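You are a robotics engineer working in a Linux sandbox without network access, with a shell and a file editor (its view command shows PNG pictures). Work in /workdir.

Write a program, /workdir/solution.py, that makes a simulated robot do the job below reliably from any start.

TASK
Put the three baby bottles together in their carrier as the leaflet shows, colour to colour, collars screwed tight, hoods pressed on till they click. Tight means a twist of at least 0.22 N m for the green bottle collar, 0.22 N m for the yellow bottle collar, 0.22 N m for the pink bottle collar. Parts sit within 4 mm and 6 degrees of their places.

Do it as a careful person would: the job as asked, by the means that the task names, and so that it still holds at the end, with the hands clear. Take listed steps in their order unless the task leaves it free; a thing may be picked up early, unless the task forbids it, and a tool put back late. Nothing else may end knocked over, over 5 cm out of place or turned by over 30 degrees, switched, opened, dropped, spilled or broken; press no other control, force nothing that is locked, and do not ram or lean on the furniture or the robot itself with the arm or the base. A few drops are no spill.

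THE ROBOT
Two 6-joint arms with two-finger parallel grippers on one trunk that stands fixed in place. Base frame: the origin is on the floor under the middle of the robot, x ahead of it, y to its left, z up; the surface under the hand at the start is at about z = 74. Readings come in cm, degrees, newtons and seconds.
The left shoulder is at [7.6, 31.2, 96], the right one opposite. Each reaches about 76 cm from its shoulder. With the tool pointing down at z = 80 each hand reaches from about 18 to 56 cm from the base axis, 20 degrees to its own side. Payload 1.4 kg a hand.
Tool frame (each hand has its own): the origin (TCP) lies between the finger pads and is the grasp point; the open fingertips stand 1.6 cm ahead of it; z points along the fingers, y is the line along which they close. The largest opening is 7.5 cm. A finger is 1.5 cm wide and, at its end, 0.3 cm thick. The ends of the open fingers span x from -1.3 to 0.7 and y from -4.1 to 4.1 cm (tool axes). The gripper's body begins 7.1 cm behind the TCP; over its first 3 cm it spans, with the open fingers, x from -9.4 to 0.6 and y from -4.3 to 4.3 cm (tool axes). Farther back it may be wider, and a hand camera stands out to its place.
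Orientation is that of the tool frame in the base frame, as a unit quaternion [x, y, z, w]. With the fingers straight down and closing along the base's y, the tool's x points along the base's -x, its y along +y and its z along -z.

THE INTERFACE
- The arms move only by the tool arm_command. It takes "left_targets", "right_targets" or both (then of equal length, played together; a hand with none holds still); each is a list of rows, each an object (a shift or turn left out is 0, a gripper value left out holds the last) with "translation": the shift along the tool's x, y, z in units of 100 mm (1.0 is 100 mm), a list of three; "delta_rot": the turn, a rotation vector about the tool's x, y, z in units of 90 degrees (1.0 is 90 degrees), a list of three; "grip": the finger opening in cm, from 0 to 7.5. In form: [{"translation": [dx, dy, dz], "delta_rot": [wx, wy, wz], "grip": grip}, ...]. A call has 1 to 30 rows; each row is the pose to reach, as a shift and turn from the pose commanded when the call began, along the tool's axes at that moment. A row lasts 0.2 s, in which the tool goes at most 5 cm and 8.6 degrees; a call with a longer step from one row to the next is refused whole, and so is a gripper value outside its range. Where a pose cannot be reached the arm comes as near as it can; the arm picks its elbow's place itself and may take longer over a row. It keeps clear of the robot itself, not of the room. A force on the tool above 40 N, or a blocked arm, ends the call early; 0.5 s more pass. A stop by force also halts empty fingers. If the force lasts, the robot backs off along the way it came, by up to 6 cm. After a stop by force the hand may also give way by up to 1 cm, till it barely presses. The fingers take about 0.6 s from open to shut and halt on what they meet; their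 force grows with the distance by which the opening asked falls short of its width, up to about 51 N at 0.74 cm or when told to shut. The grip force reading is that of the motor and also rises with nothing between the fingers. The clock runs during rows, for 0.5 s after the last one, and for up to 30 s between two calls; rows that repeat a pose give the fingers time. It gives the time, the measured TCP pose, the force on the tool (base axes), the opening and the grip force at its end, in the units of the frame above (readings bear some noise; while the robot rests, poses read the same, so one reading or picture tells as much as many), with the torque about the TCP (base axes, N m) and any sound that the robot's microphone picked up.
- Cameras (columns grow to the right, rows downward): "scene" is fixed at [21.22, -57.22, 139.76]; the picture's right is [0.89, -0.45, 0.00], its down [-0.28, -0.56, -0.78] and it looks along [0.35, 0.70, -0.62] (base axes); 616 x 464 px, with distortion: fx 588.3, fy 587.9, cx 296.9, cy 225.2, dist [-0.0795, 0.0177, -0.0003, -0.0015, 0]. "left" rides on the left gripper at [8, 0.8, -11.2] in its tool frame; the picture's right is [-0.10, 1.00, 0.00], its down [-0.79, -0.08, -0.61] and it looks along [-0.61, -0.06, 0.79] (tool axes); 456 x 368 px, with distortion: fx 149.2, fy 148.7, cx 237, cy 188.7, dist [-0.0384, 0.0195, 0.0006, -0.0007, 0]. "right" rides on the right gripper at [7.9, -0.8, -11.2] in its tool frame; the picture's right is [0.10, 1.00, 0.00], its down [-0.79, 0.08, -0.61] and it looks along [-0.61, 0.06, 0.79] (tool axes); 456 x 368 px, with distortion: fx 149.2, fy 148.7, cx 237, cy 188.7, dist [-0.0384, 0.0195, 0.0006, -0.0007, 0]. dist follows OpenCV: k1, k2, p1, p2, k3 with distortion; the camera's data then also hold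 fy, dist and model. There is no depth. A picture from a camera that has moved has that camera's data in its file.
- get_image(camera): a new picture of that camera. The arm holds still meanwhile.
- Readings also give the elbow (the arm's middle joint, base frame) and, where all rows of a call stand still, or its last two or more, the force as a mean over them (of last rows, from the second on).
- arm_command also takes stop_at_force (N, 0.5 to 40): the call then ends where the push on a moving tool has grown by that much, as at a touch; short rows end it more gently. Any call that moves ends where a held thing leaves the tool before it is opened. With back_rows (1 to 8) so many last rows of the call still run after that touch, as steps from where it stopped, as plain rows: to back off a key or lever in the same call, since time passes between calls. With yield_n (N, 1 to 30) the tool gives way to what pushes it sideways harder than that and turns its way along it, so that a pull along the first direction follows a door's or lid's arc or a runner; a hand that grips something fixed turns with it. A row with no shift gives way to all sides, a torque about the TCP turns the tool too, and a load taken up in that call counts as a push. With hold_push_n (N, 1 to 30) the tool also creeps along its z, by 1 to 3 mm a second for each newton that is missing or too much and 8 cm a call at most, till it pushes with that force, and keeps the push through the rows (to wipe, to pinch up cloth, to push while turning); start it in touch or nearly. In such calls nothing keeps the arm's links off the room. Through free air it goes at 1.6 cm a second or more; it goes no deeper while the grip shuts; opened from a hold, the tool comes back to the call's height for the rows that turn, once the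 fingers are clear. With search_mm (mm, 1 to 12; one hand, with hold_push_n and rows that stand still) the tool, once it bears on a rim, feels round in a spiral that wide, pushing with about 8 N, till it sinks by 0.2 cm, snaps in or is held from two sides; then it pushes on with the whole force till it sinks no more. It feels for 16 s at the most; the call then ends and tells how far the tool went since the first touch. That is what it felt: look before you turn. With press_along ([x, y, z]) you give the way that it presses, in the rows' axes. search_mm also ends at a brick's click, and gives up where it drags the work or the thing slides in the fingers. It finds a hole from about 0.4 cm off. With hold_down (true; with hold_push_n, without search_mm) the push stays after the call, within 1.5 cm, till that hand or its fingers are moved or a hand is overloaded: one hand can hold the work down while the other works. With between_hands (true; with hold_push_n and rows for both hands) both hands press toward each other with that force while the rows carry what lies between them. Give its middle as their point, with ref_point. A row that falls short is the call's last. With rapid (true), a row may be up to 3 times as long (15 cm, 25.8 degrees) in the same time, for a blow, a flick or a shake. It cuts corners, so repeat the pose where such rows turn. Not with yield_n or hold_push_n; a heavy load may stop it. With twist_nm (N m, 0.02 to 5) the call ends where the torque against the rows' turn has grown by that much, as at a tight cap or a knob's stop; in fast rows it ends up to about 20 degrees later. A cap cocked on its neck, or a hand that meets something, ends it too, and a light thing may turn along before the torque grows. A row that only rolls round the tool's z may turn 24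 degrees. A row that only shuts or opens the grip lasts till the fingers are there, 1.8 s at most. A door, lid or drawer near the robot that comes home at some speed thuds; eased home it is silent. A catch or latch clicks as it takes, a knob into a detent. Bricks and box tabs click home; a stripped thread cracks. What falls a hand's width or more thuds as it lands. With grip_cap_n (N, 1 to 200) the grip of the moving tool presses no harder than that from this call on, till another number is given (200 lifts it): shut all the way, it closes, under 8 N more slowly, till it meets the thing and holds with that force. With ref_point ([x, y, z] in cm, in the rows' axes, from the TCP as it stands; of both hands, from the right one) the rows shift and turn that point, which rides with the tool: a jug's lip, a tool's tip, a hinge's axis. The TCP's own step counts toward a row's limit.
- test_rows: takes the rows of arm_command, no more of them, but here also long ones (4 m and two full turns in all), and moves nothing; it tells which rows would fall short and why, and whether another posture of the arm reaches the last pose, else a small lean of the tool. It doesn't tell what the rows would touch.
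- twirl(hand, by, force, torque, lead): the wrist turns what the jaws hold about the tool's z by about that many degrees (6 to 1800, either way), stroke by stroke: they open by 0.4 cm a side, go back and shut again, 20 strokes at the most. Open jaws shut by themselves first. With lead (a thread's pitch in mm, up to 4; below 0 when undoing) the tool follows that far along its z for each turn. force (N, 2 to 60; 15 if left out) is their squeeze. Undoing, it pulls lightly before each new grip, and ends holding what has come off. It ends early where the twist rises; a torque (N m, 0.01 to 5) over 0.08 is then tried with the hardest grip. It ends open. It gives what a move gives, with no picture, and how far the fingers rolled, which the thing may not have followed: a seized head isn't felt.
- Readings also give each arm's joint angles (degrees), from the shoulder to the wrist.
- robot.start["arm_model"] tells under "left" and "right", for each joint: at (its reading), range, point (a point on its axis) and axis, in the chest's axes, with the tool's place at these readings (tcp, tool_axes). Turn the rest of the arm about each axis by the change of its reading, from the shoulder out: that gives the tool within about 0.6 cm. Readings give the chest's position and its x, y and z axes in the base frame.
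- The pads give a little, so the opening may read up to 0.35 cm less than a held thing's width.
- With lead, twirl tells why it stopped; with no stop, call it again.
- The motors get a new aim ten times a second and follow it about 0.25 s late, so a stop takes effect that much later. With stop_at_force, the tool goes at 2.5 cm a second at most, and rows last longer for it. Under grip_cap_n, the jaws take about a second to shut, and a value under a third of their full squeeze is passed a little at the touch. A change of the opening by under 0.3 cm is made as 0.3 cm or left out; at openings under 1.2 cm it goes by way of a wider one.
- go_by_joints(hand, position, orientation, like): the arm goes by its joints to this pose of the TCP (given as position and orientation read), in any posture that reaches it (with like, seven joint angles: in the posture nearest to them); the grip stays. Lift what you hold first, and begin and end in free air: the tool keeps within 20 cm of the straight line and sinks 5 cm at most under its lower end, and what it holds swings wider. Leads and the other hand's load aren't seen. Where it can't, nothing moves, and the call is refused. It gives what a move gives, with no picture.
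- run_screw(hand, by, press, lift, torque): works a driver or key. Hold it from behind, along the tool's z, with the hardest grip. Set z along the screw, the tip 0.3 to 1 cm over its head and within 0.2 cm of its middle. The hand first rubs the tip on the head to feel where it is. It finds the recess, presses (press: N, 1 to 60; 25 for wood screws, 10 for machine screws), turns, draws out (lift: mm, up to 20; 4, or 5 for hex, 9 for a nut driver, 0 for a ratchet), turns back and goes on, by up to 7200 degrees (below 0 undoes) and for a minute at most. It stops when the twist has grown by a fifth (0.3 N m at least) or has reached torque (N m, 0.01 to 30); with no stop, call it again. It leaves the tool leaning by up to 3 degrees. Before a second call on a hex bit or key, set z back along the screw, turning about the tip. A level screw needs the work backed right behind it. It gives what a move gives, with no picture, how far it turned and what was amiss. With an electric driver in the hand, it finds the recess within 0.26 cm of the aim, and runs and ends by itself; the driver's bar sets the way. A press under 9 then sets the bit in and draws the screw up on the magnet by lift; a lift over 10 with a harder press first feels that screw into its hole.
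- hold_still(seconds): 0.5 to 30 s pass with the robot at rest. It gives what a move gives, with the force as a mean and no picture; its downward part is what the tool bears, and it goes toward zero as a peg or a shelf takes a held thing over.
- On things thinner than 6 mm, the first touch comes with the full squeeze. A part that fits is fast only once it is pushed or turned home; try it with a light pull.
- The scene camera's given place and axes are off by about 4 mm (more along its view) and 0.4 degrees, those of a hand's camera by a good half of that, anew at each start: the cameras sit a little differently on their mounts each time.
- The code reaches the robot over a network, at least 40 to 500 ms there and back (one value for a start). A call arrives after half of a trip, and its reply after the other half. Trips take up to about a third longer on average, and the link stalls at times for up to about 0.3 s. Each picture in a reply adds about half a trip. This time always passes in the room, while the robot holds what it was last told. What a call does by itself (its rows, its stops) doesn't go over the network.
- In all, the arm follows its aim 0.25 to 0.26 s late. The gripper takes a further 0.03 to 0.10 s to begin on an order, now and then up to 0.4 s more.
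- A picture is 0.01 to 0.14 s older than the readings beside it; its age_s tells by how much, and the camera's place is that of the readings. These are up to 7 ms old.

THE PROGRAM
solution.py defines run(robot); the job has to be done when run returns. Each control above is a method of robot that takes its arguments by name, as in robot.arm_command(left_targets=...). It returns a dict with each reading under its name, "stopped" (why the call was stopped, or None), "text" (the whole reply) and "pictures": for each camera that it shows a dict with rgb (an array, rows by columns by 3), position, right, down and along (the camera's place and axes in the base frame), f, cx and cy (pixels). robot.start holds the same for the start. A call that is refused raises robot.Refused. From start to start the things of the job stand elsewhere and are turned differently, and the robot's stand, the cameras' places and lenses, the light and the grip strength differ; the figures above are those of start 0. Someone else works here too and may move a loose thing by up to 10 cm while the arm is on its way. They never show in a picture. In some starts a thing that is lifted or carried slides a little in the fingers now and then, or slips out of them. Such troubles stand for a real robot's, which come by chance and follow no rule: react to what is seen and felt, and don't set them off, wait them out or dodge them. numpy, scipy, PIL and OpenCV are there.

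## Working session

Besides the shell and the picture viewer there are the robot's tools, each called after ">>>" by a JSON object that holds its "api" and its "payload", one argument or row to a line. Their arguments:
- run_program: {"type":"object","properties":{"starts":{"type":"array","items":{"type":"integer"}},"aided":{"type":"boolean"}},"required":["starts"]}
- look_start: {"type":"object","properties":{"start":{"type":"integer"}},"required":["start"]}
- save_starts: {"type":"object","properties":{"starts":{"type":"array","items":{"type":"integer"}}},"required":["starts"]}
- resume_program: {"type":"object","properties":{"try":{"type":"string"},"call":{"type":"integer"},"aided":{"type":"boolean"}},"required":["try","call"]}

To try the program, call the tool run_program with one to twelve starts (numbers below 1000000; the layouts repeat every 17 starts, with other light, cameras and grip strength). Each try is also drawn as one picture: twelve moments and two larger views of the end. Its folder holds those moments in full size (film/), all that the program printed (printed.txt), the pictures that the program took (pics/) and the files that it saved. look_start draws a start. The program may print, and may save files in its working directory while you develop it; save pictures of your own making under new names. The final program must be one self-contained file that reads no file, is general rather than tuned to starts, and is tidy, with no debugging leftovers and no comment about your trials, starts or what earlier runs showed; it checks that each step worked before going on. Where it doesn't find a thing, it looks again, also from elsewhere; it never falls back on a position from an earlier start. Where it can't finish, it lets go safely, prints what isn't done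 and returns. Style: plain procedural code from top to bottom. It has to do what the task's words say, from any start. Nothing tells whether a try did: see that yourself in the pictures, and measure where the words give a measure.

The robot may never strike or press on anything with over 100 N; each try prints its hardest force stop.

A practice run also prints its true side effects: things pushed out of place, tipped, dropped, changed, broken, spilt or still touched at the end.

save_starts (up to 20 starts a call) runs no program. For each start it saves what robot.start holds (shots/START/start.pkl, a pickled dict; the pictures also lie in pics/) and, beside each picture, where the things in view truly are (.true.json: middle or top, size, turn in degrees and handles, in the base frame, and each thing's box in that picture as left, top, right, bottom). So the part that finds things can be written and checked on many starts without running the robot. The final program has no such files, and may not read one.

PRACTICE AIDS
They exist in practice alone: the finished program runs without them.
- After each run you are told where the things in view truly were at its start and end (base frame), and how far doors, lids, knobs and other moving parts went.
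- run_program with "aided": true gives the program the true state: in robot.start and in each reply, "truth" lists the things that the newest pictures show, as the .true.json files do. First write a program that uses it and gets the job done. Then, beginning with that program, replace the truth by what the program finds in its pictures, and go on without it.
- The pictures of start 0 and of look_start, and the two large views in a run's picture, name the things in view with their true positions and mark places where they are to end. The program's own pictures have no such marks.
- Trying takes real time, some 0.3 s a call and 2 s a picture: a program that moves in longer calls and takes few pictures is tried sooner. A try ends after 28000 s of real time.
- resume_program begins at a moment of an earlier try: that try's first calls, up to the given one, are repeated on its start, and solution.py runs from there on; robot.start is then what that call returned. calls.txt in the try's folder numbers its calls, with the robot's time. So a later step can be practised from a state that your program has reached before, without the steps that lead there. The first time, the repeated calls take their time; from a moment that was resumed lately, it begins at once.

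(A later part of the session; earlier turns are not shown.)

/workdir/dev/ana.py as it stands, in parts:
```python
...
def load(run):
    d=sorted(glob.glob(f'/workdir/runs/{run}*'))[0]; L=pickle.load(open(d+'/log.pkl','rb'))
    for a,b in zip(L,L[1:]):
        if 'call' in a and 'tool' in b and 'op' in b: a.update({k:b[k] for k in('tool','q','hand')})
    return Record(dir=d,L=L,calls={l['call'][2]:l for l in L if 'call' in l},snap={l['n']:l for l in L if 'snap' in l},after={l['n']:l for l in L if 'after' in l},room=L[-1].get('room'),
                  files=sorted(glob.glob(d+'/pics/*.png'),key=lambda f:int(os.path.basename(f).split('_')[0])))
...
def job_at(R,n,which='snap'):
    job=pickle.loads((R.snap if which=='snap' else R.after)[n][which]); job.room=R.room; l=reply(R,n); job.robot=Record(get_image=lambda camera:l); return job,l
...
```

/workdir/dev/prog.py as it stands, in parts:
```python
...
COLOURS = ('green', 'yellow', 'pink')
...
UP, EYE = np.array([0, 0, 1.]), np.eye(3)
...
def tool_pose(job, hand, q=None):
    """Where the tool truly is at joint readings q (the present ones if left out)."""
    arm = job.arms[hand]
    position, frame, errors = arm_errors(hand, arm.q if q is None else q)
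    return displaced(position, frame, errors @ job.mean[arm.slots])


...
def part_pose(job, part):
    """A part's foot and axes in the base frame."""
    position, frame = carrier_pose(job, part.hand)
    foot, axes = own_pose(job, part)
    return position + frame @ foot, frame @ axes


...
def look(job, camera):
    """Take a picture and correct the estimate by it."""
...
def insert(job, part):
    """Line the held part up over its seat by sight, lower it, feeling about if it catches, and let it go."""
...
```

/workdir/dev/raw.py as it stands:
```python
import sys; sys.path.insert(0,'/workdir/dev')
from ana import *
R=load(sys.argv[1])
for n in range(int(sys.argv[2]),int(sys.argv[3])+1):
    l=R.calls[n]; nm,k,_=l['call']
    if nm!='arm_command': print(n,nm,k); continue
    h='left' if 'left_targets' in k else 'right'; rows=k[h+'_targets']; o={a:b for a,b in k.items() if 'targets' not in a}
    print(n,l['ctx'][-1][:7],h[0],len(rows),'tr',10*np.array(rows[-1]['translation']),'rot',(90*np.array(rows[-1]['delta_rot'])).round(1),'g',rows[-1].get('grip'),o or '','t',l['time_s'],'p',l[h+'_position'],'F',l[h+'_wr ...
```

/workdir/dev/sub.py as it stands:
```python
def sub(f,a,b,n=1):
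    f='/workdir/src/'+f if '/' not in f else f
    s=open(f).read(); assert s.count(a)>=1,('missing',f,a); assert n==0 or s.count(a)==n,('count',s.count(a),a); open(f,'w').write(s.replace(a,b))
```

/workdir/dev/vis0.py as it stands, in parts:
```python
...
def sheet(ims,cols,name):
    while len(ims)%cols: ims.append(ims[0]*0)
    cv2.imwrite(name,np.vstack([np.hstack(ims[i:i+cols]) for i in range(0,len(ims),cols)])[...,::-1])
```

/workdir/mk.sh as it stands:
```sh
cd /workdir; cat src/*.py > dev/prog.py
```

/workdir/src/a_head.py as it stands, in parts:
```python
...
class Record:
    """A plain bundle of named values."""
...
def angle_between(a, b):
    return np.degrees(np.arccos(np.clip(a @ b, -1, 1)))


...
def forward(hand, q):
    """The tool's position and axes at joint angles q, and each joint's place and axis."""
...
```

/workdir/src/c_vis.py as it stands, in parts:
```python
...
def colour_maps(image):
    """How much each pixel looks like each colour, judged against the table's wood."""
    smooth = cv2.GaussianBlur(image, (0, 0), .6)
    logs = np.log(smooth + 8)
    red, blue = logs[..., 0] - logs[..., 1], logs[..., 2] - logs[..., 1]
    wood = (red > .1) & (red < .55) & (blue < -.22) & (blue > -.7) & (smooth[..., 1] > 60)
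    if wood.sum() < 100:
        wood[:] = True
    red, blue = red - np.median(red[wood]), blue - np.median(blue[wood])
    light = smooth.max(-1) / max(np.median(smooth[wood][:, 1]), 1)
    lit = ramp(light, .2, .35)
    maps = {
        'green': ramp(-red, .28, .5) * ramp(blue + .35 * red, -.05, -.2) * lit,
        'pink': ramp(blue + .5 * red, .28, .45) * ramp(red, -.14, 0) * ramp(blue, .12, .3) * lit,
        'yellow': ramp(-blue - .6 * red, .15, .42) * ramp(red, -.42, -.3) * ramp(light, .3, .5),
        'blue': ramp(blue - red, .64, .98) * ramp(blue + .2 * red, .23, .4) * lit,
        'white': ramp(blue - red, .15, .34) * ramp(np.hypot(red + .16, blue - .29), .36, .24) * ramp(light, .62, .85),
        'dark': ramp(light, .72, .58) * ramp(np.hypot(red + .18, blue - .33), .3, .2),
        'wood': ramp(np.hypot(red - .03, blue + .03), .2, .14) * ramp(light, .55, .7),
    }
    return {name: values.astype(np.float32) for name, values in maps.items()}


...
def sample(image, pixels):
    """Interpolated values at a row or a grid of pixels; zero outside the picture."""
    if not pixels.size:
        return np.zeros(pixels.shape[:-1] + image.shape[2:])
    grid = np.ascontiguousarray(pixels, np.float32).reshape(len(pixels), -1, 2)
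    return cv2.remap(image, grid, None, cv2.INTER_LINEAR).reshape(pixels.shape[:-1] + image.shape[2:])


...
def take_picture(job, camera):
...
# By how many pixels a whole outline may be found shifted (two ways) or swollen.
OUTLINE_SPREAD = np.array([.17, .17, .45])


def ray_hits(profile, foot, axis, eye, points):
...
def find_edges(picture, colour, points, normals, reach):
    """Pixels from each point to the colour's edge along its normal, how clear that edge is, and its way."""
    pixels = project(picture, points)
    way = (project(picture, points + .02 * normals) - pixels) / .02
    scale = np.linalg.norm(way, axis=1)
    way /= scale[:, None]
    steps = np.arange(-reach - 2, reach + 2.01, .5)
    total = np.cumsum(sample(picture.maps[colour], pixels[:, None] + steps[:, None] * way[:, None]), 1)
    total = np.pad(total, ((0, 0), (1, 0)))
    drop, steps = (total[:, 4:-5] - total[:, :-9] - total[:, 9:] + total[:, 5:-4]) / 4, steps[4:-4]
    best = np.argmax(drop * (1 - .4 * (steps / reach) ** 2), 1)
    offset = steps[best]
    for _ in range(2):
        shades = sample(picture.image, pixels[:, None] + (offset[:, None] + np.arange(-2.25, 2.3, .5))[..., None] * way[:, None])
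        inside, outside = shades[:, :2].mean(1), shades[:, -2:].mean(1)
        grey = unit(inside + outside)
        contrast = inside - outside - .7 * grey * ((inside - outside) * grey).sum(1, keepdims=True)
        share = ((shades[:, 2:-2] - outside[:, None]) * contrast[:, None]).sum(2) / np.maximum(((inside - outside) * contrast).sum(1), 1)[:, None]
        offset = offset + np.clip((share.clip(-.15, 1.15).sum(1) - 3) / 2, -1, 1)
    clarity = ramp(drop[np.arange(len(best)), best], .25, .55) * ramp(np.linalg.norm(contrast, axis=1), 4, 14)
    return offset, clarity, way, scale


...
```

```bash
cd /workdir && python3 dev/raw.py 038_start8 477 500 | cut -c1-190; python3 - <<'E'
import sys; sys.path.insert(0,'/workdir/dev')
from ana import *
R=load('038_start8')
for n in range(478,500):
    l=R.calls[n]
    if 'aim' in l and l['call'][0]=='arm_command': print(n,'aim',R.calls[n+1]['aim']['left'].round(1),'q',np.array(l['left_joint angles'])[[0,1,3,4,5,6]])
print([l['text'][-400:] for l in R.calls.values() if 'out of reach' in l['text']][:1])
R=load('038_start6'); ims=[]
for n in sorted(R.after)[:9]:
    job,l=job_at(R,n,'after'); pic=take_picture(job,l['call'][1]['camera']); ims.append(cv2.resize(pic.image.astype(np.uint8),(456,368)))
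vis0.sheet(ims[:6],3,'view/a.png')
E
```

```text
477 get_image {'camera': 'left'}
478 screw l 2 tr [0. 0. 0.] rot [0. 0. 0.] g 0.0 {'grip_cap_n': 40} t 967.9 p [56.01, 2.71, 87.47] F [-3.9, 3.1, 1.6] op 4.47 41.0 
479 screw l 9 tr [3.07 1.25 1.23] rot [-2.7  5.7  2.8] g None  t 970.6 p [55.92, 2.76, 86.93] F [-3.7, 2.7, 19.7] op 4.47 40.2 
480 screw l 5 tr [0.47 0.91 0.69] rot [15.7  0.6 25. ] g None  t 972.5 p [56.07, 3.35, 86.68] F [-4.0, 1.5, 24.5] op 4.45 39.9 
481 screw l 3 tr [0.2  0.34 0.34] rot [ 8.1  0.  12.2] g None  t 973.9 p [56.06, 3.59, 86.41] F [-4.5, 2.0, 25.5] op 4.45 39.5 
482 screw l 3 tr [0.01 0.32 0.27] rot [ 8.  -0.2 12.2] g None  t 975.4 p [56.22, 3.57, 86.19] F [-6.2, 4.1, 26.1] op 4.45 40.3 
483 screw l 3 tr [-0.14  0.39  0.19] rot [ 7.9 -0.3 12.4] g None  t 976.8 p [56.3, 3.65, 86.06] F [-4.2, 3.7, 25.9] op 4.45 39.5 
484 screw l 8 tr [-3.28  0.72 -1.56] rot [-1.9 -6.4  0.1] g None  t 979.3 p [56.63, 3.46, 87.17] F [-6.8, 3.8, 12.9] op 4.45 40.5 
485 screw l 2 tr [0. 0. 0.] rot [0. 0. 0.] g 6.3  t 981.8 p [56.75, 3.47, 87.55] F [-0.4, 0.7, -0.6] op 6.26 0.0 
486 back_ou l 2 tr [0. 0. 0.] rot [0. 0. 0.] g 6.3  t 983.1 p [56.75, 3.47, 87.55] F [-0.3, 0.0, 0.2] op 6.26 0.0 
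487 back_ou l 5 tr [-0.61  0.   -0.79] rot [-0. -0.  0.] g None  t 985.0 p [55.93, 3.92, 86.39] F [0.5, 0.2, -2.9] op 6.26 0.1 
488 back_ou l 10 tr [-2.83  0.11 -3.26] rot [-0.1 -0.3  0.2] g None  t 987.8 p [56.4, 3.64, 90.75] F [1.2, -0.9, -3.1] op 6.26 0.2 
489 travel l 5 tr [ 1.19 -0.47  0.44] rot [ 0.8  1.5 -0.6] g 6.3  t 990.1 p [55.52, 4.03, 89.74] F [7.7, -3.3, -0.1] op 6.26 0.0 
490 travel l 5 tr [ 0.14 -0.01  0.16] rot [ 0.1  0.2 -0.1] g None  t 991.9 p [55.74, 3.95, 90.01] F [-1.6, 0.2, -0.2] op 6.26 0.0 
491 travel l 14 tr [-0.52 -0.7  -0.2 ] rot [-34.5   1.8 -47.1] g 6.3  t 995.6 p [55.22, 3.25, 90.5] F [1.3, -1.0, 0.7] op 6.26 0.1 
492 travel l 5 tr [0.37 0.12 0.57] rot [-0.6  0.5 -0. ] g None  t 997.5 p [55.25, 3.32, 90.02] F [-2.0, 1.6, 1.4] op 6.26 0.1 
493 travel l 5 tr [0.39 0.05 0.64] rot [-0.3  0.1 -0. ] g 6.3  t 999.3 p [55.12, 3.45, 89.17] F [-7.9, 5.7, -1.2] op 6.26 0.0 
494 travel l 5 tr [-0.15  0.03 -0.16] rot [ 0.  -0.2 -0. ] g None  t 1001.2 p [55.19, 3.46, 89.25] F [-5.5, 4.6, -0.9] op 6.26 0.0 
495 get_image {'camera': 'left'}
496 settle l 5 tr [-0.27 -0.03 -0.13] rot [ 0.1 -0.  -0. ] g None  t 1003.8 p [55.33, 3.42, 89.59] F [-8.4, 5.3, -0.9] op 6.26 0.1 
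497 settle l 5 tr [0.08 0.02 0.1 ] rot [0.  0.2 0.1] g None  t 1005.6 p [55.29, 3.38, 89.49] F [-7.8, 5.9, -1.2] op 6.26 0.1 
498 settle l 5 tr [0.1  0.05 0.16] rot [-0.1  0.2  0.1] g None  t 1007.5 p [55.14, 3.59, 89.15] F [2.0, -0.9, 1.9] op 6.26 0.1 
499 settle l 5 tr [ 0.09 -0.01  0.1 ] rot [0.1 0.2 0.1] g None  t 1009.4 p [55.18, 3.63, 89.13] F [-4.4, 1.8, 0.8] op 6.26 0.0 
500 settle l 5 tr [ 0.09 -0.04  0.07] rot [0.1 0.2 0.2] g None  t 1011.2 p [55.17, 3.63, 89.08] F [-0.5, 0.2, 1.9] op 6.26 0.2 
478 aim [ 33.   56.3  49.1  48.8 115.2  42.7] q [ 32.9  56.2  48.7  48.6 114.8  42.2]
479 aim [ 33.   58.7  49.1  53.  113.3  42.6] q [ 33.   56.8  48.7  48.8 115.1  42.3]
480 aim [29.7 50.4 66.8 35.8 97.9 12.4] q [29.8 48.7 65.4 31.4 99.5 13.4]
481 aim [27.8 49.8 68.9 33.5 89.  -1.6] q [27.7 47.6 68.3 28.4 89.6 -0.3]
482 aim [ 25.8  51.2  66.8  35.3  80.1 -15.7] q [ 25.8  49.1  65.9  30.6  79.4 -14.2]
483 aim [ 24.1  54.6  60.5  41.5  72.  -30.4] q [ 23.9  52.2  60.1  36.9  70.  -28.7]
484 aim [ 24.   52.4  60.2  37.2  70.5 -28.3] q [ 23.8  51.3  59.8  36.6  69.4 -28.9]
485 aim [ 23.7  51.1  59.5  36.8  69.3 -28.8] q [ 23.7  51.   59.7  36.6  69.3 -28.9]
486 aim [ 23.7  51.1  59.5  36.8  69.3 -28.8] q [ 23.7  51.   59.7  36.6  69.3 -28.9]
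487 aim [ 23.7  50.8  57.8  38.8  69.3 -28.8] q [ 23.6  49.6  64.6  33.8  69.3 -28.9]
488 aim [ 23.7  51.2  47.4  48.4  69.2 -28.9] q [ 23.7  48.9  56.3  41.9  69.3 -28.9]
489 aim [ 23.7  50.4  50.5  47.8  69.3 -28.9] q [ 23.7  48.4  58.8  42.   69.3 -28.9]
490 aim [ 23.7  50.7  50.5  47.8  69.3 -28.8] q [ 23.7  48.5  58.1  42.   69.3 -28.9]
491 aim [ 31.4  52.   46.3  51.5 106.8  26.5] q [ 31.4  48.6  56.   44.3 106.3  26.1]
492 aim [ 31.4  52.7  46.3  51.5 107.1  26.8] q [ 31.4  49.4  55.7  44.6 106.5  26.4]
493 aim [ 31.3  52.9  47.6  50.4 107.3  26.9] q [ 31.4  50.2  55.9  44.6 106.8  26.6]
494 aim [ 31.3  52.7  47.6  50.4 107.4  26.8] q [ 31.4  50.1  55.8  44.6 106.9  26.6]
496 aim [ 31.2  53.2  46.   51.3 107.3  26.7] q [ 31.4  50.2  55.   45.  107.   26.6]
497 aim [ 31.2  53.3  46.1  51.2 107.1  26.6] q [ 31.4  50.3  55.   45.  107.   26.6]
498 aim [ 31.2  53.5  46.1  51.2 107.1  26.6] q [ 31.3  50.3  55.6  45.  107.   26.6]
499 aim [ 31.1  53.6  46.1  51.2 107.   26.5] q [ 31.2  50.3  55.6  44.9 106.9  26.5]
["st_force: [0.3, 0.7, 0.7]\nright_mean force: [0.25, 0.21, -0.07]\nright_torque: [0.0, 0.02, -0.03]\nright_opening: 3.67\nright_grip_force: 0.0\nright_joint angles: [-34.9, -1.5, 0.0, 102.7, 76.2, 88.8, -5.4]\nright_elbow: [7.11, -30.78, 122.41]\nleft joints allow a turn about the tool's z of: [90.0, -150.0]\nchest position: [-0.02, 0.0, 96.0]\nchest axes: [[1.0, 0.0, 0.0], [0.0, 1.0, 0.0], [0.0, 0.0, 1.0]]"]
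```

View /workdir/view/a.png

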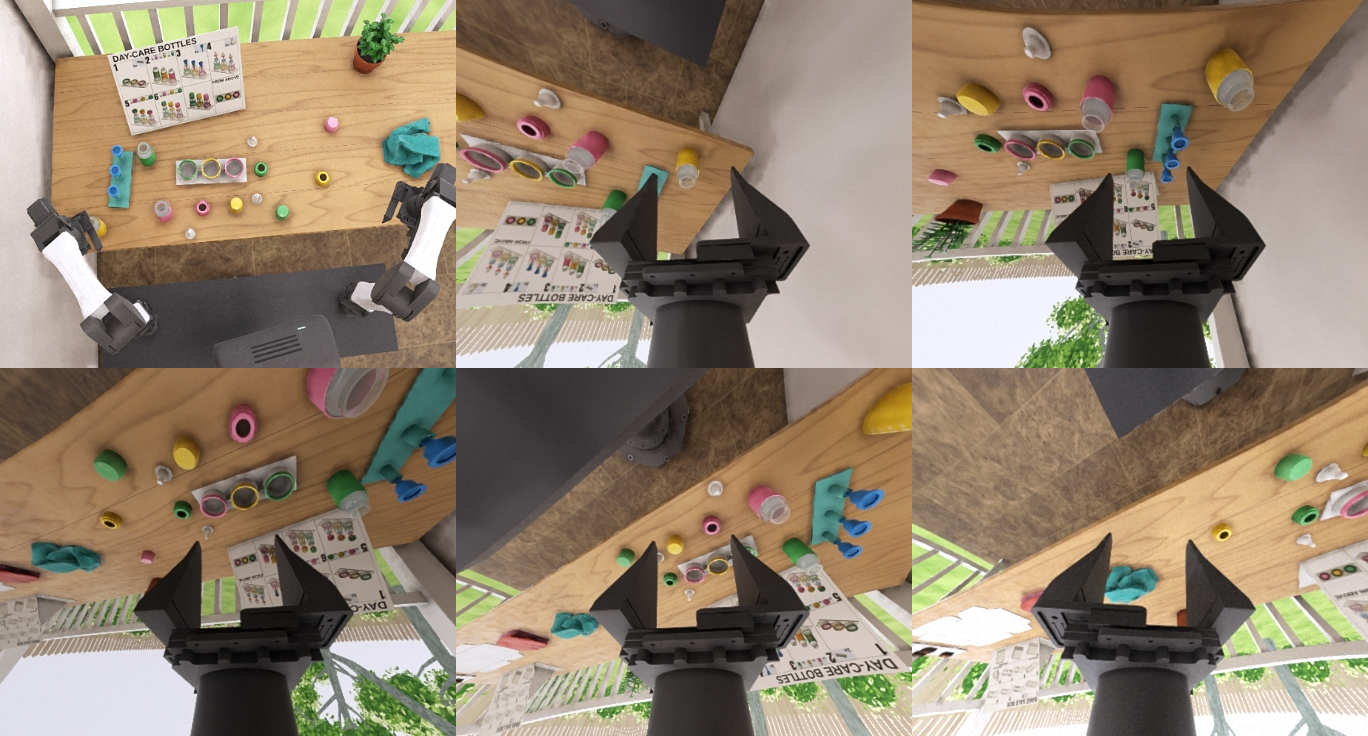

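```bash
cd /workdir && python3 - <<'E'
import sys; sys.path.insert(0,'/workdir/dev')
from ana import *
R=load('038_start8')
for n in (484,485,486,487): print(n,[x for x in R.calls[n]['text'].split('\n') if not x.startswith(('time_s','left_','right_','chest'))],R.calls[n]['left_position'])
for run in glob.glob('runs/03[5678]*'):
    R2=pickle.load(open(run+'/log.pkl','rb'))
    for l in R2:
        if 'call' in l and 'reach' in l['text']: print(run,l['call'][2],l['ctx'][-1],[x for x in l['text'].split('\n') if 'reach' in x])
R=load('038_start6')
for n in sorted(R.after)[:9]:
    job,l=job_at(R,n,'after'); cam=l['call'][1]['camera']
    print(n,cam,' '.join(f'{p.kind[0]}{p.colour[0]}:{p.shown}/{p.fit:.1f}' for p in job.parts if p.known and p.shown))
    if cam!='scene':
        q=job.arms[cam].q; p0,F0=forward(cam,q)[:2]; p1,F1=tool_pose(job,cam); print('    err',p1-p0,Rotation.from_matrix(F1@F0.T).as_rotvec(degrees=True))
E
```

```text
484 ["left joints allow a turn about the tool's z of: [90.0, -150.0]"] [56.63, 3.46, 87.17]
485 ["left hand out of reach, approached as far as the arm can: row 1 (row 1: the arm can't take that pose from this posture; short by 0.0 cm and 3.0 degrees)", "left joints allow a turn about the tool's z of: [90.0, -150.0]"] [56.75, 3.47, 87.55]
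486 ["left joints allow a turn about the tool's z of: [90.0, -150.0]"] [56.75, 3.47, 87.55]
487 ["left joints allow a turn about the tool's z of: [90.0, -150.0]"] [55.93, 3.92, 86.39]
runs/035_start13 202 insert ['left hand out of reach, approached as far as the arm can: row 11 (row 11: joint 4 at its end (1 is at the shoulder); short by 0.3 cm and 2.0 degrees)']
runs/038_start8 485 screw ["left hand out of reach, approached as far as the arm can: row 1 (row 1: the arm can't take that pose from this posture; short by 0.0 cm and 3.0 degrees)"]
3 scene 
5 left rp:40/0.8 tw:38/1.0 tw:44/0.9 cp:28/0.9 hy:13/1.0
    err [0.3  0.8  0.39] [ 0.43 -1.    0.68]
7 left rg:60/0.7 rp:48/0.8 by:54/1.0 bp:54/1.0 vb:26/0.9 vb:30/0.9 vb:24/0.9 tw:38/1.0 tw:40/0.9 tw:42/1.0 cg:24/0.9 cp:36/0.9 hy:24/1.0 hp:20/1.0
    err [0.33 0.63 0.48] [-0.11 -1.34  0.77]
9 left rg:70/0.7 rp:66/0.6 bg:48/0.9 bp:28/1.0 vb:26/1.0 vb:17/1.0 tw:40/1.0 tw:36/0.9 cg:32/0.8 cy:24/0.9 cp:48/0.9 hy:40/1.0 hp:22/1.0
    err [0.69 0.42 0.36] [-0.69 -0.97  0.62]
11 left rp:54/0.5 bg:40/0.9 by:24/0.7 bp:50/0.9 vb:26/1.0 vb:28/1.0 vb:26/1.0 tw:22/1.0 tw:7/1.0 tw:36/1.0 cg:30/0.8 cp:46/1.0 hg:19/1.0 hy:36/1.0
    err [0.82 0.33 0.2 ] [-0.62 -1.1   1.03]
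14 right rp:40/0.0 tw:38/0.1 tw:42/0.0 cg:24/0.0 cy:28/0.8 hg:24/0.0
    err [ 1.94 -1.53  2.06] [-7.73 -6.85 10.52]
16 right rg:32/0.0 rp:48/0.1 tw:38/0.0 tw:42/0.8 cg:30/0.4 cy:48/0.0 hg:40/0.7 hy:24/0.0 hp:24/0.0
    err [ 2.88 -0.64  3.11] [-5.64 -7.13  8.23]
18 right rg:60/0.1 rp:70/0.0 bg:38/0.7 by:7/0.0 bp:44/0.6 vb:12/0.0 vb:24/1.0 vb:20/1.0 tw:38/0.8 tw:34/0.9 tw:36/0.9 cg:38/0.9 cy:46/0.0 cp:38/1.0 hg:42/1.0 hy:42/1.0 hp:24/0.0
    err [5.02 2.32 1.82] [-1.27 -1.73  6.73]
20 right rg:22/0.0 rp:52/0.0 by:32/0.0 bp:18/0.6 vb:6/0.0 tw:36/0.9 tw:28/1.0 tw:42/0.0 cg:20/0.9 cy:34/0.0 hg:36/1.0 hy:26/0.0 hp:22/0.0
    err [4.67 2.99 2.06] [ 2.27 -2.78  8.33]
```

```bash
cd /workdir && cp -r src old/src_038 && cat > dev/teat_eval.py <<'E'
import sys; sys.path.insert(0,'/workdir/dev')
from ana import *
import collections
CACHE='/tmp/teat_cases.pkl'
if not os.path.exists(CACHE):
    cases=[]
    for d in sorted(glob.glob('/workdir/runs/03[678]_*')):
        run=os.path.basename(d); 
        if run in('038_start6',): continue
        L=pickle.load(open(d+'/log.pkl','rb'))
        if len(L)<200: continue
        R=load(run) if not glob.glob(d+'?') else None
        if R is None: R=load(run+'/')
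        for n in sorted(R.after):
            if run=='038_start3' and n>245: break
            foc=R.after[n]['focus']
            if not foc or n not in R.calls: continue
            job,l=job_at(R,n); p=[p for p in job.parts if p.slots[0]==foc[0]]
            if p and p[0].kind=='teat' and not p[0].doubted:
                job.robot=None; job.room=(job.room>0).astype(np.int8); cases.append((run,n,pickle.dumps(job),l,foc))
    pickle.dump(cases,open(CACHE,'wb'))
cases=pickle.load(open(CACHE,'rb')); D=collections.defaultdict(list)
k,m=(int(sys.argv[1]),int(sys.argv[2])) if len(sys.argv)>2 else (0,1)
for run,n,job,l,foc in cases[k::m]:
    job=pickle.loads(job); job.robot=Record(get_image=lambda camera:l); cam=l['call'][1]['camera']
    p=[p for p in job.parts if p.slots[0]==foc[0]][0]; look(job,cam)
    f,a=part_pose(job,p); c=f+2.075*a[:,2]
    T=[t for t in l['truth'] if t['name']=='teat']
    if not T: continue
    t=min(T,key=lambda t:np.linalg.norm(np.array(t['centre'])-c))
    ref=[q for q in job.parts if q.kind in('bottle','hood') and q.known and not q.hand and q.shown>10 and q.fit>.6]
    g=[]
    for q in ref:
        cq=part_pose(job,q)[0]+[0,0,5.6 if q.kind=='bottle' else 2]; tq=[x for x in l['truth'] if x['name'].startswith(q.colour) and x['name'].endswith(q.kind)]
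        if tq: g.append((np.linalg.norm(cq-c),cq-tq[0]['centre']))
    e=c-t['centre']-min(g,key=lambda x:x[0])[1] if g else np.full(3,np.nan)
    D[('held' if p.hand else 'seat' if p.over else 'table',cam=='scene')].append((run[2:]+':%d'%n,p.shown,p.fit,angle_between(a[:,2],UP),t['tilt'],np.hypot(*e[:2]),e[2]))
for key,v in sorted(D.items()):
    A=np.array([x[1:] for x in v],float); s=A[:,0]>=10; dt=abs(A[:,2]-A[:,3])
    print(key,len(v),'shown',s.sum(),'fit q5/50 %.2f %.2f'%tuple(np.quantile(A[s,1],[.05,.5])),'tilt err q50/90 %.1f %.1f'%tuple(np.quantile(dt,[.5,.9])),'xy q50/90 %.2f %.2f'%tuple(np.nanquantile(A[:,4],[.5,.9])),'z q10/50/90',np.nanquantile(A[:,5],[.1,.5,.9]))
    if not key[1]: print('    bad:',' '.join(f'{x[0].replace("_start","/")}[{x[2]:.2f} {x[3]:.0f}/{x[4]}]' for x,d in zip(v,dt) if d>4 or x[1]>=10 and x[2]<.3))
E
sed -i "s|d=sorted(glob.glob(f'/workdir/runs/{run}\*'))\[0\]|d=sorted(glob.glob(f'/workdir/runs/{run.rstrip(chr(47))}*'))[0]|" dev/ana.py; time OMP_NUM_THREADS=1 python3 dev/teat_eval.py
```

```text
('held', False) 139 shown 139 fit q5/50 0.07 0.42 tilt err q50/90 0.6 10.0 xy q50/90 0.10 0.22 z q10/50/90 [-0.24 -0.03  0.12]
    bad: 6/0:243[0.07 0/15] 6/0:247[0.23 1/15] 6/0:250[0.23 1/15] 6/0:288[0.08 0/0] 6/0:292[0.07 1/1] 6/13:239[0.14 1/20] 6/13:243[0.20 0/20] 6/13:246[0.17 1/20] 6/13:268[0.49 0/13] 6/13:272[0.53 1/13] 6/4:271[0.25 0/0] 6/4:276[0.25 0/0] 7/10:244[0.59 10/1] 7/10:248[0.68 1/11] 7/10:276[0.00 1/1] 7/10:279[0.14 1/1] 7/10:305[0.21 2/1] 7/2:260[0.07 2/2] 7/2:263[0.14 1/0] 7/2:331[0.07 1/1] 7/2:335[0.23 1/1] 7/2:360[0.32 1/5] 7/2:364[0.70 0/15] 7/2:367[0.53 1/15] 7/5:256[0.17 0/0] 7/5:283[0.53 0/15] 7/5:288[0.44 1/15] 7/5:292[0.39 0/14] 7/5:316[0.60 26/12] 7/8:223[0.14 0/1] 7/8:226[0.19 1/1] 7/8:255[0.10 1/0] 7/8:259[0.29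 1/2] 7/8:323[0.23 1/1] 8/12:260[0.22 0/2] 8/12:290[0.23 1/0] 8/12:344[0.27 10/9] 8/12:348[0.01 1/1] 8/12:351[0.30 0/1] 8/14:248[0.21 2/1] 8/14:276[0.05 0/0] 8/3:225[0.04 1/2] 8/3:228[0.10 1/1] 8/4:212[0.26 0/0] 8/4:277[0.14 1/0] 8/8:254[0.23 1/1] 8/8:288[0.25 1/2] 8/8:316[0.10 1/1]
('held', True) 92 shown 23 fit q5/50 0.51 0.84 tilt err q50/90 0.6 8.9 xy q50/90 0.11 0.25 z q10/50/90 [-0.22  0.01  0.14]
('seat', False) 56 shown 56 fit q5/50 0.29 0.69 tilt err q50/90 1.0 3.0 xy q50/90 0.09 0.19 z q10/50/90 [-0.17 -0.01  0.09]
    bad: 7/10:257[0.70 4/10] 7/10:320[0.24 12/0] 7/10:327[0.72 5/0] 8/3:237[0.12 9/0] 8/3:242[0.13 8/0]
('seat', True) 45 shown 30 fit q5/50 0.11 0.62 tilt err q50/90 1.0 2.8 xy q50/90 0.08 0.18 z q10/50/90 [-0.12  0.01  0.06]
('table', False) 93 shown 93 fit q5/50 0.50 0.97 tilt err q50/90 0.1 0.1 xy q50/90 0.08 0.14 z q10/50/90 [-0.02  0.03  0.08]
    bad: 8/3:215[0.24 0/0]
real	1m52.522s
user	1m48.937s
sys	0m2.076s
```

```bash
cd /workdir && python3 - <<'E'
import sys; sys.path.insert(0,'dev')
from sub import sub
sub('c_vis.py','''    return {name: values.astype(np.float32) for name, values in maps.items()}
''','''    maps['plain'] = (1 - sum(maps[name] for name in COLOURS + ('blue', 'wood'))).clip(0)
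    maps['shade'] = np.dstack([.6 * logs.mean(-1), 1.2 * red, 1.2 * blue])
    return {name: values.astype(np.float32) for name, values in maps.items()}
''')
sub('c_vis.py','''    steps = np.arange(-reach - 2, reach + 2.01, .5)
    total = np.cumsum(sample(picture.maps[colour], pixels[:, None] + steps[:, None] * way[:, None]), 1)
    total = np.pad(total, ((0, 0), (1, 0)))
    drop, steps = (total[:, 4:-5] - total[:, :-9] - total[:, 9:] + total[:, 5:-4]) / 4, steps[4:-4]
''','''    steps = np.arange(-reach, reach + .01, .5)
    lines = pixels[:, None] + np.arange(-reach - 2, reach + 2.01, .5)[:, None] * way[:, None]

    def sides(name):
        values = ndimage.uniform_filter1d(sample(picture.maps[name], lines), 4, axis=1, origin=-2)
        return values[:, :-8], values[:, 5:-3]

    drop = np.subtract(*sides(colour))
    if colour == 'white':  # in shadow or before something white, only a step in shade is left of its edge
        contrast = np.linalg.norm(np.subtract(*sides('shade')), axis=-1)
        drop = sides('plain')[0] * (1 - np.exp(-contrast / SHADE)) * (1 - MIX + MIX * drop.clip(0))
''')
sub('c_vis.py','''OUTLINE_SPREAD = np.array([.17, .17, .45])
''','''OUTLINE_SPREAD = np.array([.17, .17, .45])
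import os; SHADE, MIX = map(float, os.environ.get('TE', '.12 .25').split())
''')
E
sh mk.sh; python3 - <<'E'
import numpy as np
from scipy import ndimage
v=np.arange(13.)[None]; u=ndimage.uniform_filter1d(v,4,axis=1,origin=-2); print(u[:,:-8],u[:,5:-3])
E
(TE=".12 .25" OMP_NUM_THREADS=1 python3 dev/teat_eval.py > /tmp/s1.txt 2>&1 & TE=".08 .35" OMP_NUM_THREADS=1 python3 dev/teat_eval.py > /tmp/s2.txt 2>&1; wait); cat /tmp/s1.txt /tmp/s2.txt
```

```text
[[1.5 2.5 3.5 4.5 5.5]] [[ 6.5  7.5  8.5  9.5 10.5]]
('held', False) 139 shown 139 fit q5/50 0.42 0.86 tilt err q50/90 0.6 4.5 xy q50/90 0.11 0.19 z q10/50/90 [-0.21 -0.06  0.07]
    bad: 6/0:243[0.28 0/15] 6/0:247[0.47 1/15] 6/0:250[0.48 1/15] 6/13:239[0.12 1/20] 6/13:243[0.39 0/20] 6/13:246[0.42 1/20] 6/13:268[0.42 1/13] 6/13:272[0.59 2/13] 7/10:248[0.67 5/11] 7/2:360[0.48 1/5] 7/2:364[0.78 0/15] 7/2:367[0.61 1/15] 7/5:283[0.60 0/15] 7/5:288[0.57 1/15] 7/5:292[0.56 1/14]
('held', True) 92 shown 23 fit q5/50 0.52 0.92 tilt err q50/90 0.6 8.9 xy q50/90 0.11 0.26 z q10/50/90 [-0.22  0.01  0.14]
('seat', False) 56 shown 56 fit q5/50 0.58 0.92 tilt err q50/90 0.9 3.7 xy q50/90 0.10 0.20 z q10/50/90 [-0.18 -0.02  0.07]
    bad: 7/10:257[0.93 3/10] 7/10:320[0.60 4/0] 7/10:327[0.84 6/0] 7/8:334[0.69 6/0] 8/12:273[0.72 9/0] 8/3:237[0.34 13/0]
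('seat', True) 45 shown 29 fit q5/50 0.82 0.95 tilt err q50/90 1.0 2.9 xy q50/90 0.07 0.19 z q10/50/90 [-0.1   0.03  0.13]
('table', False) 93 shown 93 fit q5/50 0.77 0.97 tilt err q50/90 0.1 0.1 xy q50/90 0.08 0.14 z q10/50/90 [-0.02  0.03  0.08]
    bad: 
('held', False) 139 shown 139 fit q5/50 0.46 0.85 tilt err q50/90 0.6 5.0 xy q50/90 0.11 0.19 z q10/50/90 [-0.21 -0.06  0.07]
    bad: 6/0:243[0.27 0/15] 6/0:247[0.46 1/15] 6/0:250[0.46 1/15] 6/13:239[0.09 1/20] 6/13:243[0.38 1/20] 6/13:246[0.38 2/20] 6/13:268[0.50 1/13] 6/13:272[0.54 2/13] 7/10:248[0.78 3/11] 7/2:360[0.48 1/5] 7/2:364[0.79 0/15] 7/2:367[0.62 1/15] 7/5:283[0.61 0/15] 7/5:288[0.57 1/15] 7/5:292[0.57 1/14]
('held', True) 92 shown 23 fit q5/50 0.52 0.93 tilt err q50/90 0.6 8.9 xy q50/90 0.11 0.26 z q10/50/90 [-0.22  0.01  0.14]
('seat', False) 56 shown 56 fit q5/50 0.63 0.93 tilt err q50/90 0.9 3.2 xy q50/90 0.10 0.19 z q10/50/90 [-0.21 -0.03  0.07]
    bad: 7/10:257[0.89 5/10] 7/10:327[0.85 6/0] 7/8:334[0.72 6/0] 8/12:273[0.74 9/0] 8/3:237[0.35 14/0]
('seat', True) 45 shown 29 fit q5/50 0.82 0.97 tilt err q50/90 1.0 3.1 xy q50/90 0.07 0.21 z q10/50/90 [-0.1   0.03  0.13]
('table', False) 93 shown 93 fit q5/50 0.78 0.98 tilt err q50/90 0.1 0.1 xy q50/90 0.08 0.14 z q10/50/90 [-0.02  0.03  0.08]
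    bad: 
```

```bash
cd /workdir && python3 - <<'E'
import sys; sys.path.insert(0,'dev')
from sub import sub
sub('c_vis.py','''import os; SHADE, MIX = map(float, os.environ.get('TE', '.12 .25').split())
''','')
sub('c_vis.py',"(1 - np.exp(-contrast / SHADE)) * (1 - MIX + MIX * drop.clip(0))","(1 - np.exp(-contrast / .1)) * (.7 + .3 * drop.clip(0))")
E
python3 - <<'E'
import re,glob,collections,ast,numpy as np
D=collections.defaultdict(list)
for f in sorted(glob.glob('/workdir/runs/03[678]*/trace.txt')):
    if '038_start6' in f: continue
    first=True; sought=[]
    for l in open(f):
        if 'sought' in l: sought.append(l)
        if 'SURVEY' in l:
            v=ast.literal_eval(l.split('SURVEY ')[1])
            if first:
                for k,s in v: D[k[0]].append(s)
            elif '038_start3' not in f or int(l.split()[0])<700:
                for s,(k,sc) in zip(sought,v):
                    m=re.search(r'centre \[([^\]]*)\] true \(array\(\[([^\]]*)\]\), (\d+)',s)
                    if m: e=np.linalg.norm(np.array(m[1].split(),float)-np.array(m[2].split(','),float)); print(f[14:25],l.split()[0],k,sc,'LOST' if 'LOST' in s else 'lying' if 'lying' in s else '','err %.1f'%e,'true tilt',m[3],end=' | ')
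            first=False; sought=[]
print()
for k,v in D.items(): print(k,len(v),sorted(v)[:6])
E
```

```text
036_start0/ 334 cg 0.69  err 1.1 true tilt 0 | 036_start0/ 738 hy 0.87  err 0.9 true tilt 0 | 036_start1/ 183 vb 0.91  err 0.5 true tilt 0 | 036_start1/ 225 bg 0.6  err 0.5 true tilt 0 | 036_start1/ 225 by 0.88 LOST err 0.5 true tilt 0 | 036_start1/ 225 bp 0.63  err 0.5 true tilt 0 | 036_start1/ 225 vb 0.92 LOST err 6.5 true tilt 0 | 036_start1/ 262 by 0.51  err 0.6 true tilt 0 | 036_start1/ 262 vb 0.92 LOST err 6.5 true tilt 0 | 036_start1/ 327 vb 0.83 lying err 0.4 true tilt 81 | 036_start1/ 362 vb 0.85 lying err 0.4 true tilt 81 | 036_start1/ 393 vb 0.85 lying err 0.4 true tilt 81 | 036_start1/ 393 vb 0.46 lying err 0.7 true tilt 81 | 036_start1/ 466 vb 0.79 lying err 0.4 true tilt 82 | 036_start1/ 488 vb 0.8 lying err 0.4 true tilt 82 | 036_start1/ 488 vb 0.72 lying err 0.5 true tilt 81 | 036_start1/ 510 vb 0.79 lying err 0.4 true tilt 82 | 036_start1/ 532 vb 0.81 lying err 0.4 true tilt 82 | 036_start1/ 532 vb 0.72 lying err 0.5 true tilt 81 | 036_start1/ 554 vb 0.8 lying err 0.5 true tilt 82 | 036_start1/ 576 vb 0.81 lying err 0.5 true tilt 82 | 036_start1/ 576 vb 0.72 lying err 0.5 true tilt 81 | 036_start1/ 598 vb 0.79 lying err 0.5 true tilt 82 | 036_start1/ 620 vb 0.82 lying err 0.5 true tilt 82 | 036_start1/ 620 vb 0.71 lying err 0.6 true tilt 81 | 036_start1/ 642 vb 0.8 lying err 0.5 true tilt 82 | 036_start1/ 664 vb 0.8 lying err 0.5 true tilt 82 | 036_start1/ 664 vb 0.71 lying err 0.6 true tilt 81 | 036_start1/ 686 vb 0.79 lying err 0.5 true tilt 82 | 036_start1/ 708 vb 0.81 lying err 0.5 true tilt 82 | 036_start1/ 708 vb 0.72 lying err 0.6 true tilt 81 | 036_start1/ 730 vb 0.79 lying err 0.5 true tilt 82 | 036_start1/ 752 vb 0.81 lying err 0.5 true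 tilt 82 | 036_start1/ 752 vb 0.72 lying err 0.6 true tilt 81 | 036_start1/ 774 vb 0.79 lying err 0.5 true tilt 82 | 036_start1/ 796 vb 0.81 lying err 0.5 true tilt 82 | 036_start1/ 796 vb 0.72 lying err 0.6 true tilt 81 | 036_start1/ 818 vb 0.78 lying err 0.5 true tilt 82 | 036_start1/ 840 vb 0.8 lying err 0.5 true tilt 82 | 036_start1/ 840 vb 0.73 lying err 0.6 true tilt 81 | 036_start1/ 862 vb 0.78 lying err 0.5 true tilt 82 | 036_start1/ 884 vb 0.8 lying err 0.5 true tilt 82 | 036_start1/ 884 vb 0.74 lying err 0.6 true tilt 81 | 036_start1/ 906 vb 0.78 lying err 0.5 true tilt 82 | 036_start4/ 347 bg 0.51  err 1.0 true tilt 0 | 036_start4/ 347 by 0.42  err 1.0 true tilt 0 | 036_start4/ 347 bp 0.78  err 0.9 true tilt 0 | 036_start4/ 373 bg 0.59  err 1.0 true tilt 0 | 036_start4/ 373 by 0.5  err 1.0 true tilt 0 | 036_start4/ 373 bp 0.79  err 0.9 true tilt 0 | 036_start4/ 399 bg 0.5  err 1.0 true tilt 0 | 036_start4/ 399 by 0.42  err 1.0 true tilt 0 | 036_start4/ 399 bp 0.74  err 0.9 true tilt 0 | 037_start2/ 245 tw 0.94  err 0.4 true tilt 0 | 037_start2/ 313 tw 0.98  err 0.6 true tilt 0 | 038_start11 51 bp 0.85  err 0.6 true tilt 0 | 038_start3/ 263 tw 0.53 lying err 18.1 true tilt 0 | 038_start3/ 285 tw 0.54 lying err 13.9 true tilt 0 | 038_start3/ 365 bg 0.78 LOST err 0.7 true tilt 9 | 038_start3/ 365 by 0.58  err 0.6 true tilt 0 | 038_start3/ 365 bp 0.73  err 0.6 true tilt 0 | 038_start3/ 391 bg 0.62  err 0.6 true tilt 0 | 038_start3/ 472 tw 0.55 lying err 16.7 true tilt 0 | 038_start3/ 494 tw 0.55 lying err 49.3 true tilt 9 | 038_start3/ 561 tw 0.55 lying err 34.6 true tilt 9 | 038_start3/ 583 tw 0.57 lying err 16.6 true tilt 111 | 038_start3/ 605 tw 0.55 lying err 17.3 true tilt 111 | 038_start3/ 627 tw 0.52 lying err 16.4 true tilt 9 | 038_start3/ 649 tw 0.54 lying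 err 34.5 true tilt 9 | 038_start3/ 671 tw 0.52 lying err 16.4 true tilt 9 | 038_start3/ 694 tw 0.58 lying err 51.9 true tilt 9 | 
r 45 [0.45, 0.48, 0.51, 0.52, 0.56, 0.57]
b 45 [0.55, 0.56, 0.57, 0.65, 0.67, 0.67]
v 45 [0.61, 0.71, 0.77, 0.82, 0.85, 0.85]
t 45 [0.6, 0.74, 0.78, 0.8, 0.81, 0.86]
c 45 [0.55, 0.62, 0.62, 0.64, 0.67, 0.69]
h 45 [0.47, 0.52, 0.7, 0.7, 0.74, 0.78]
```

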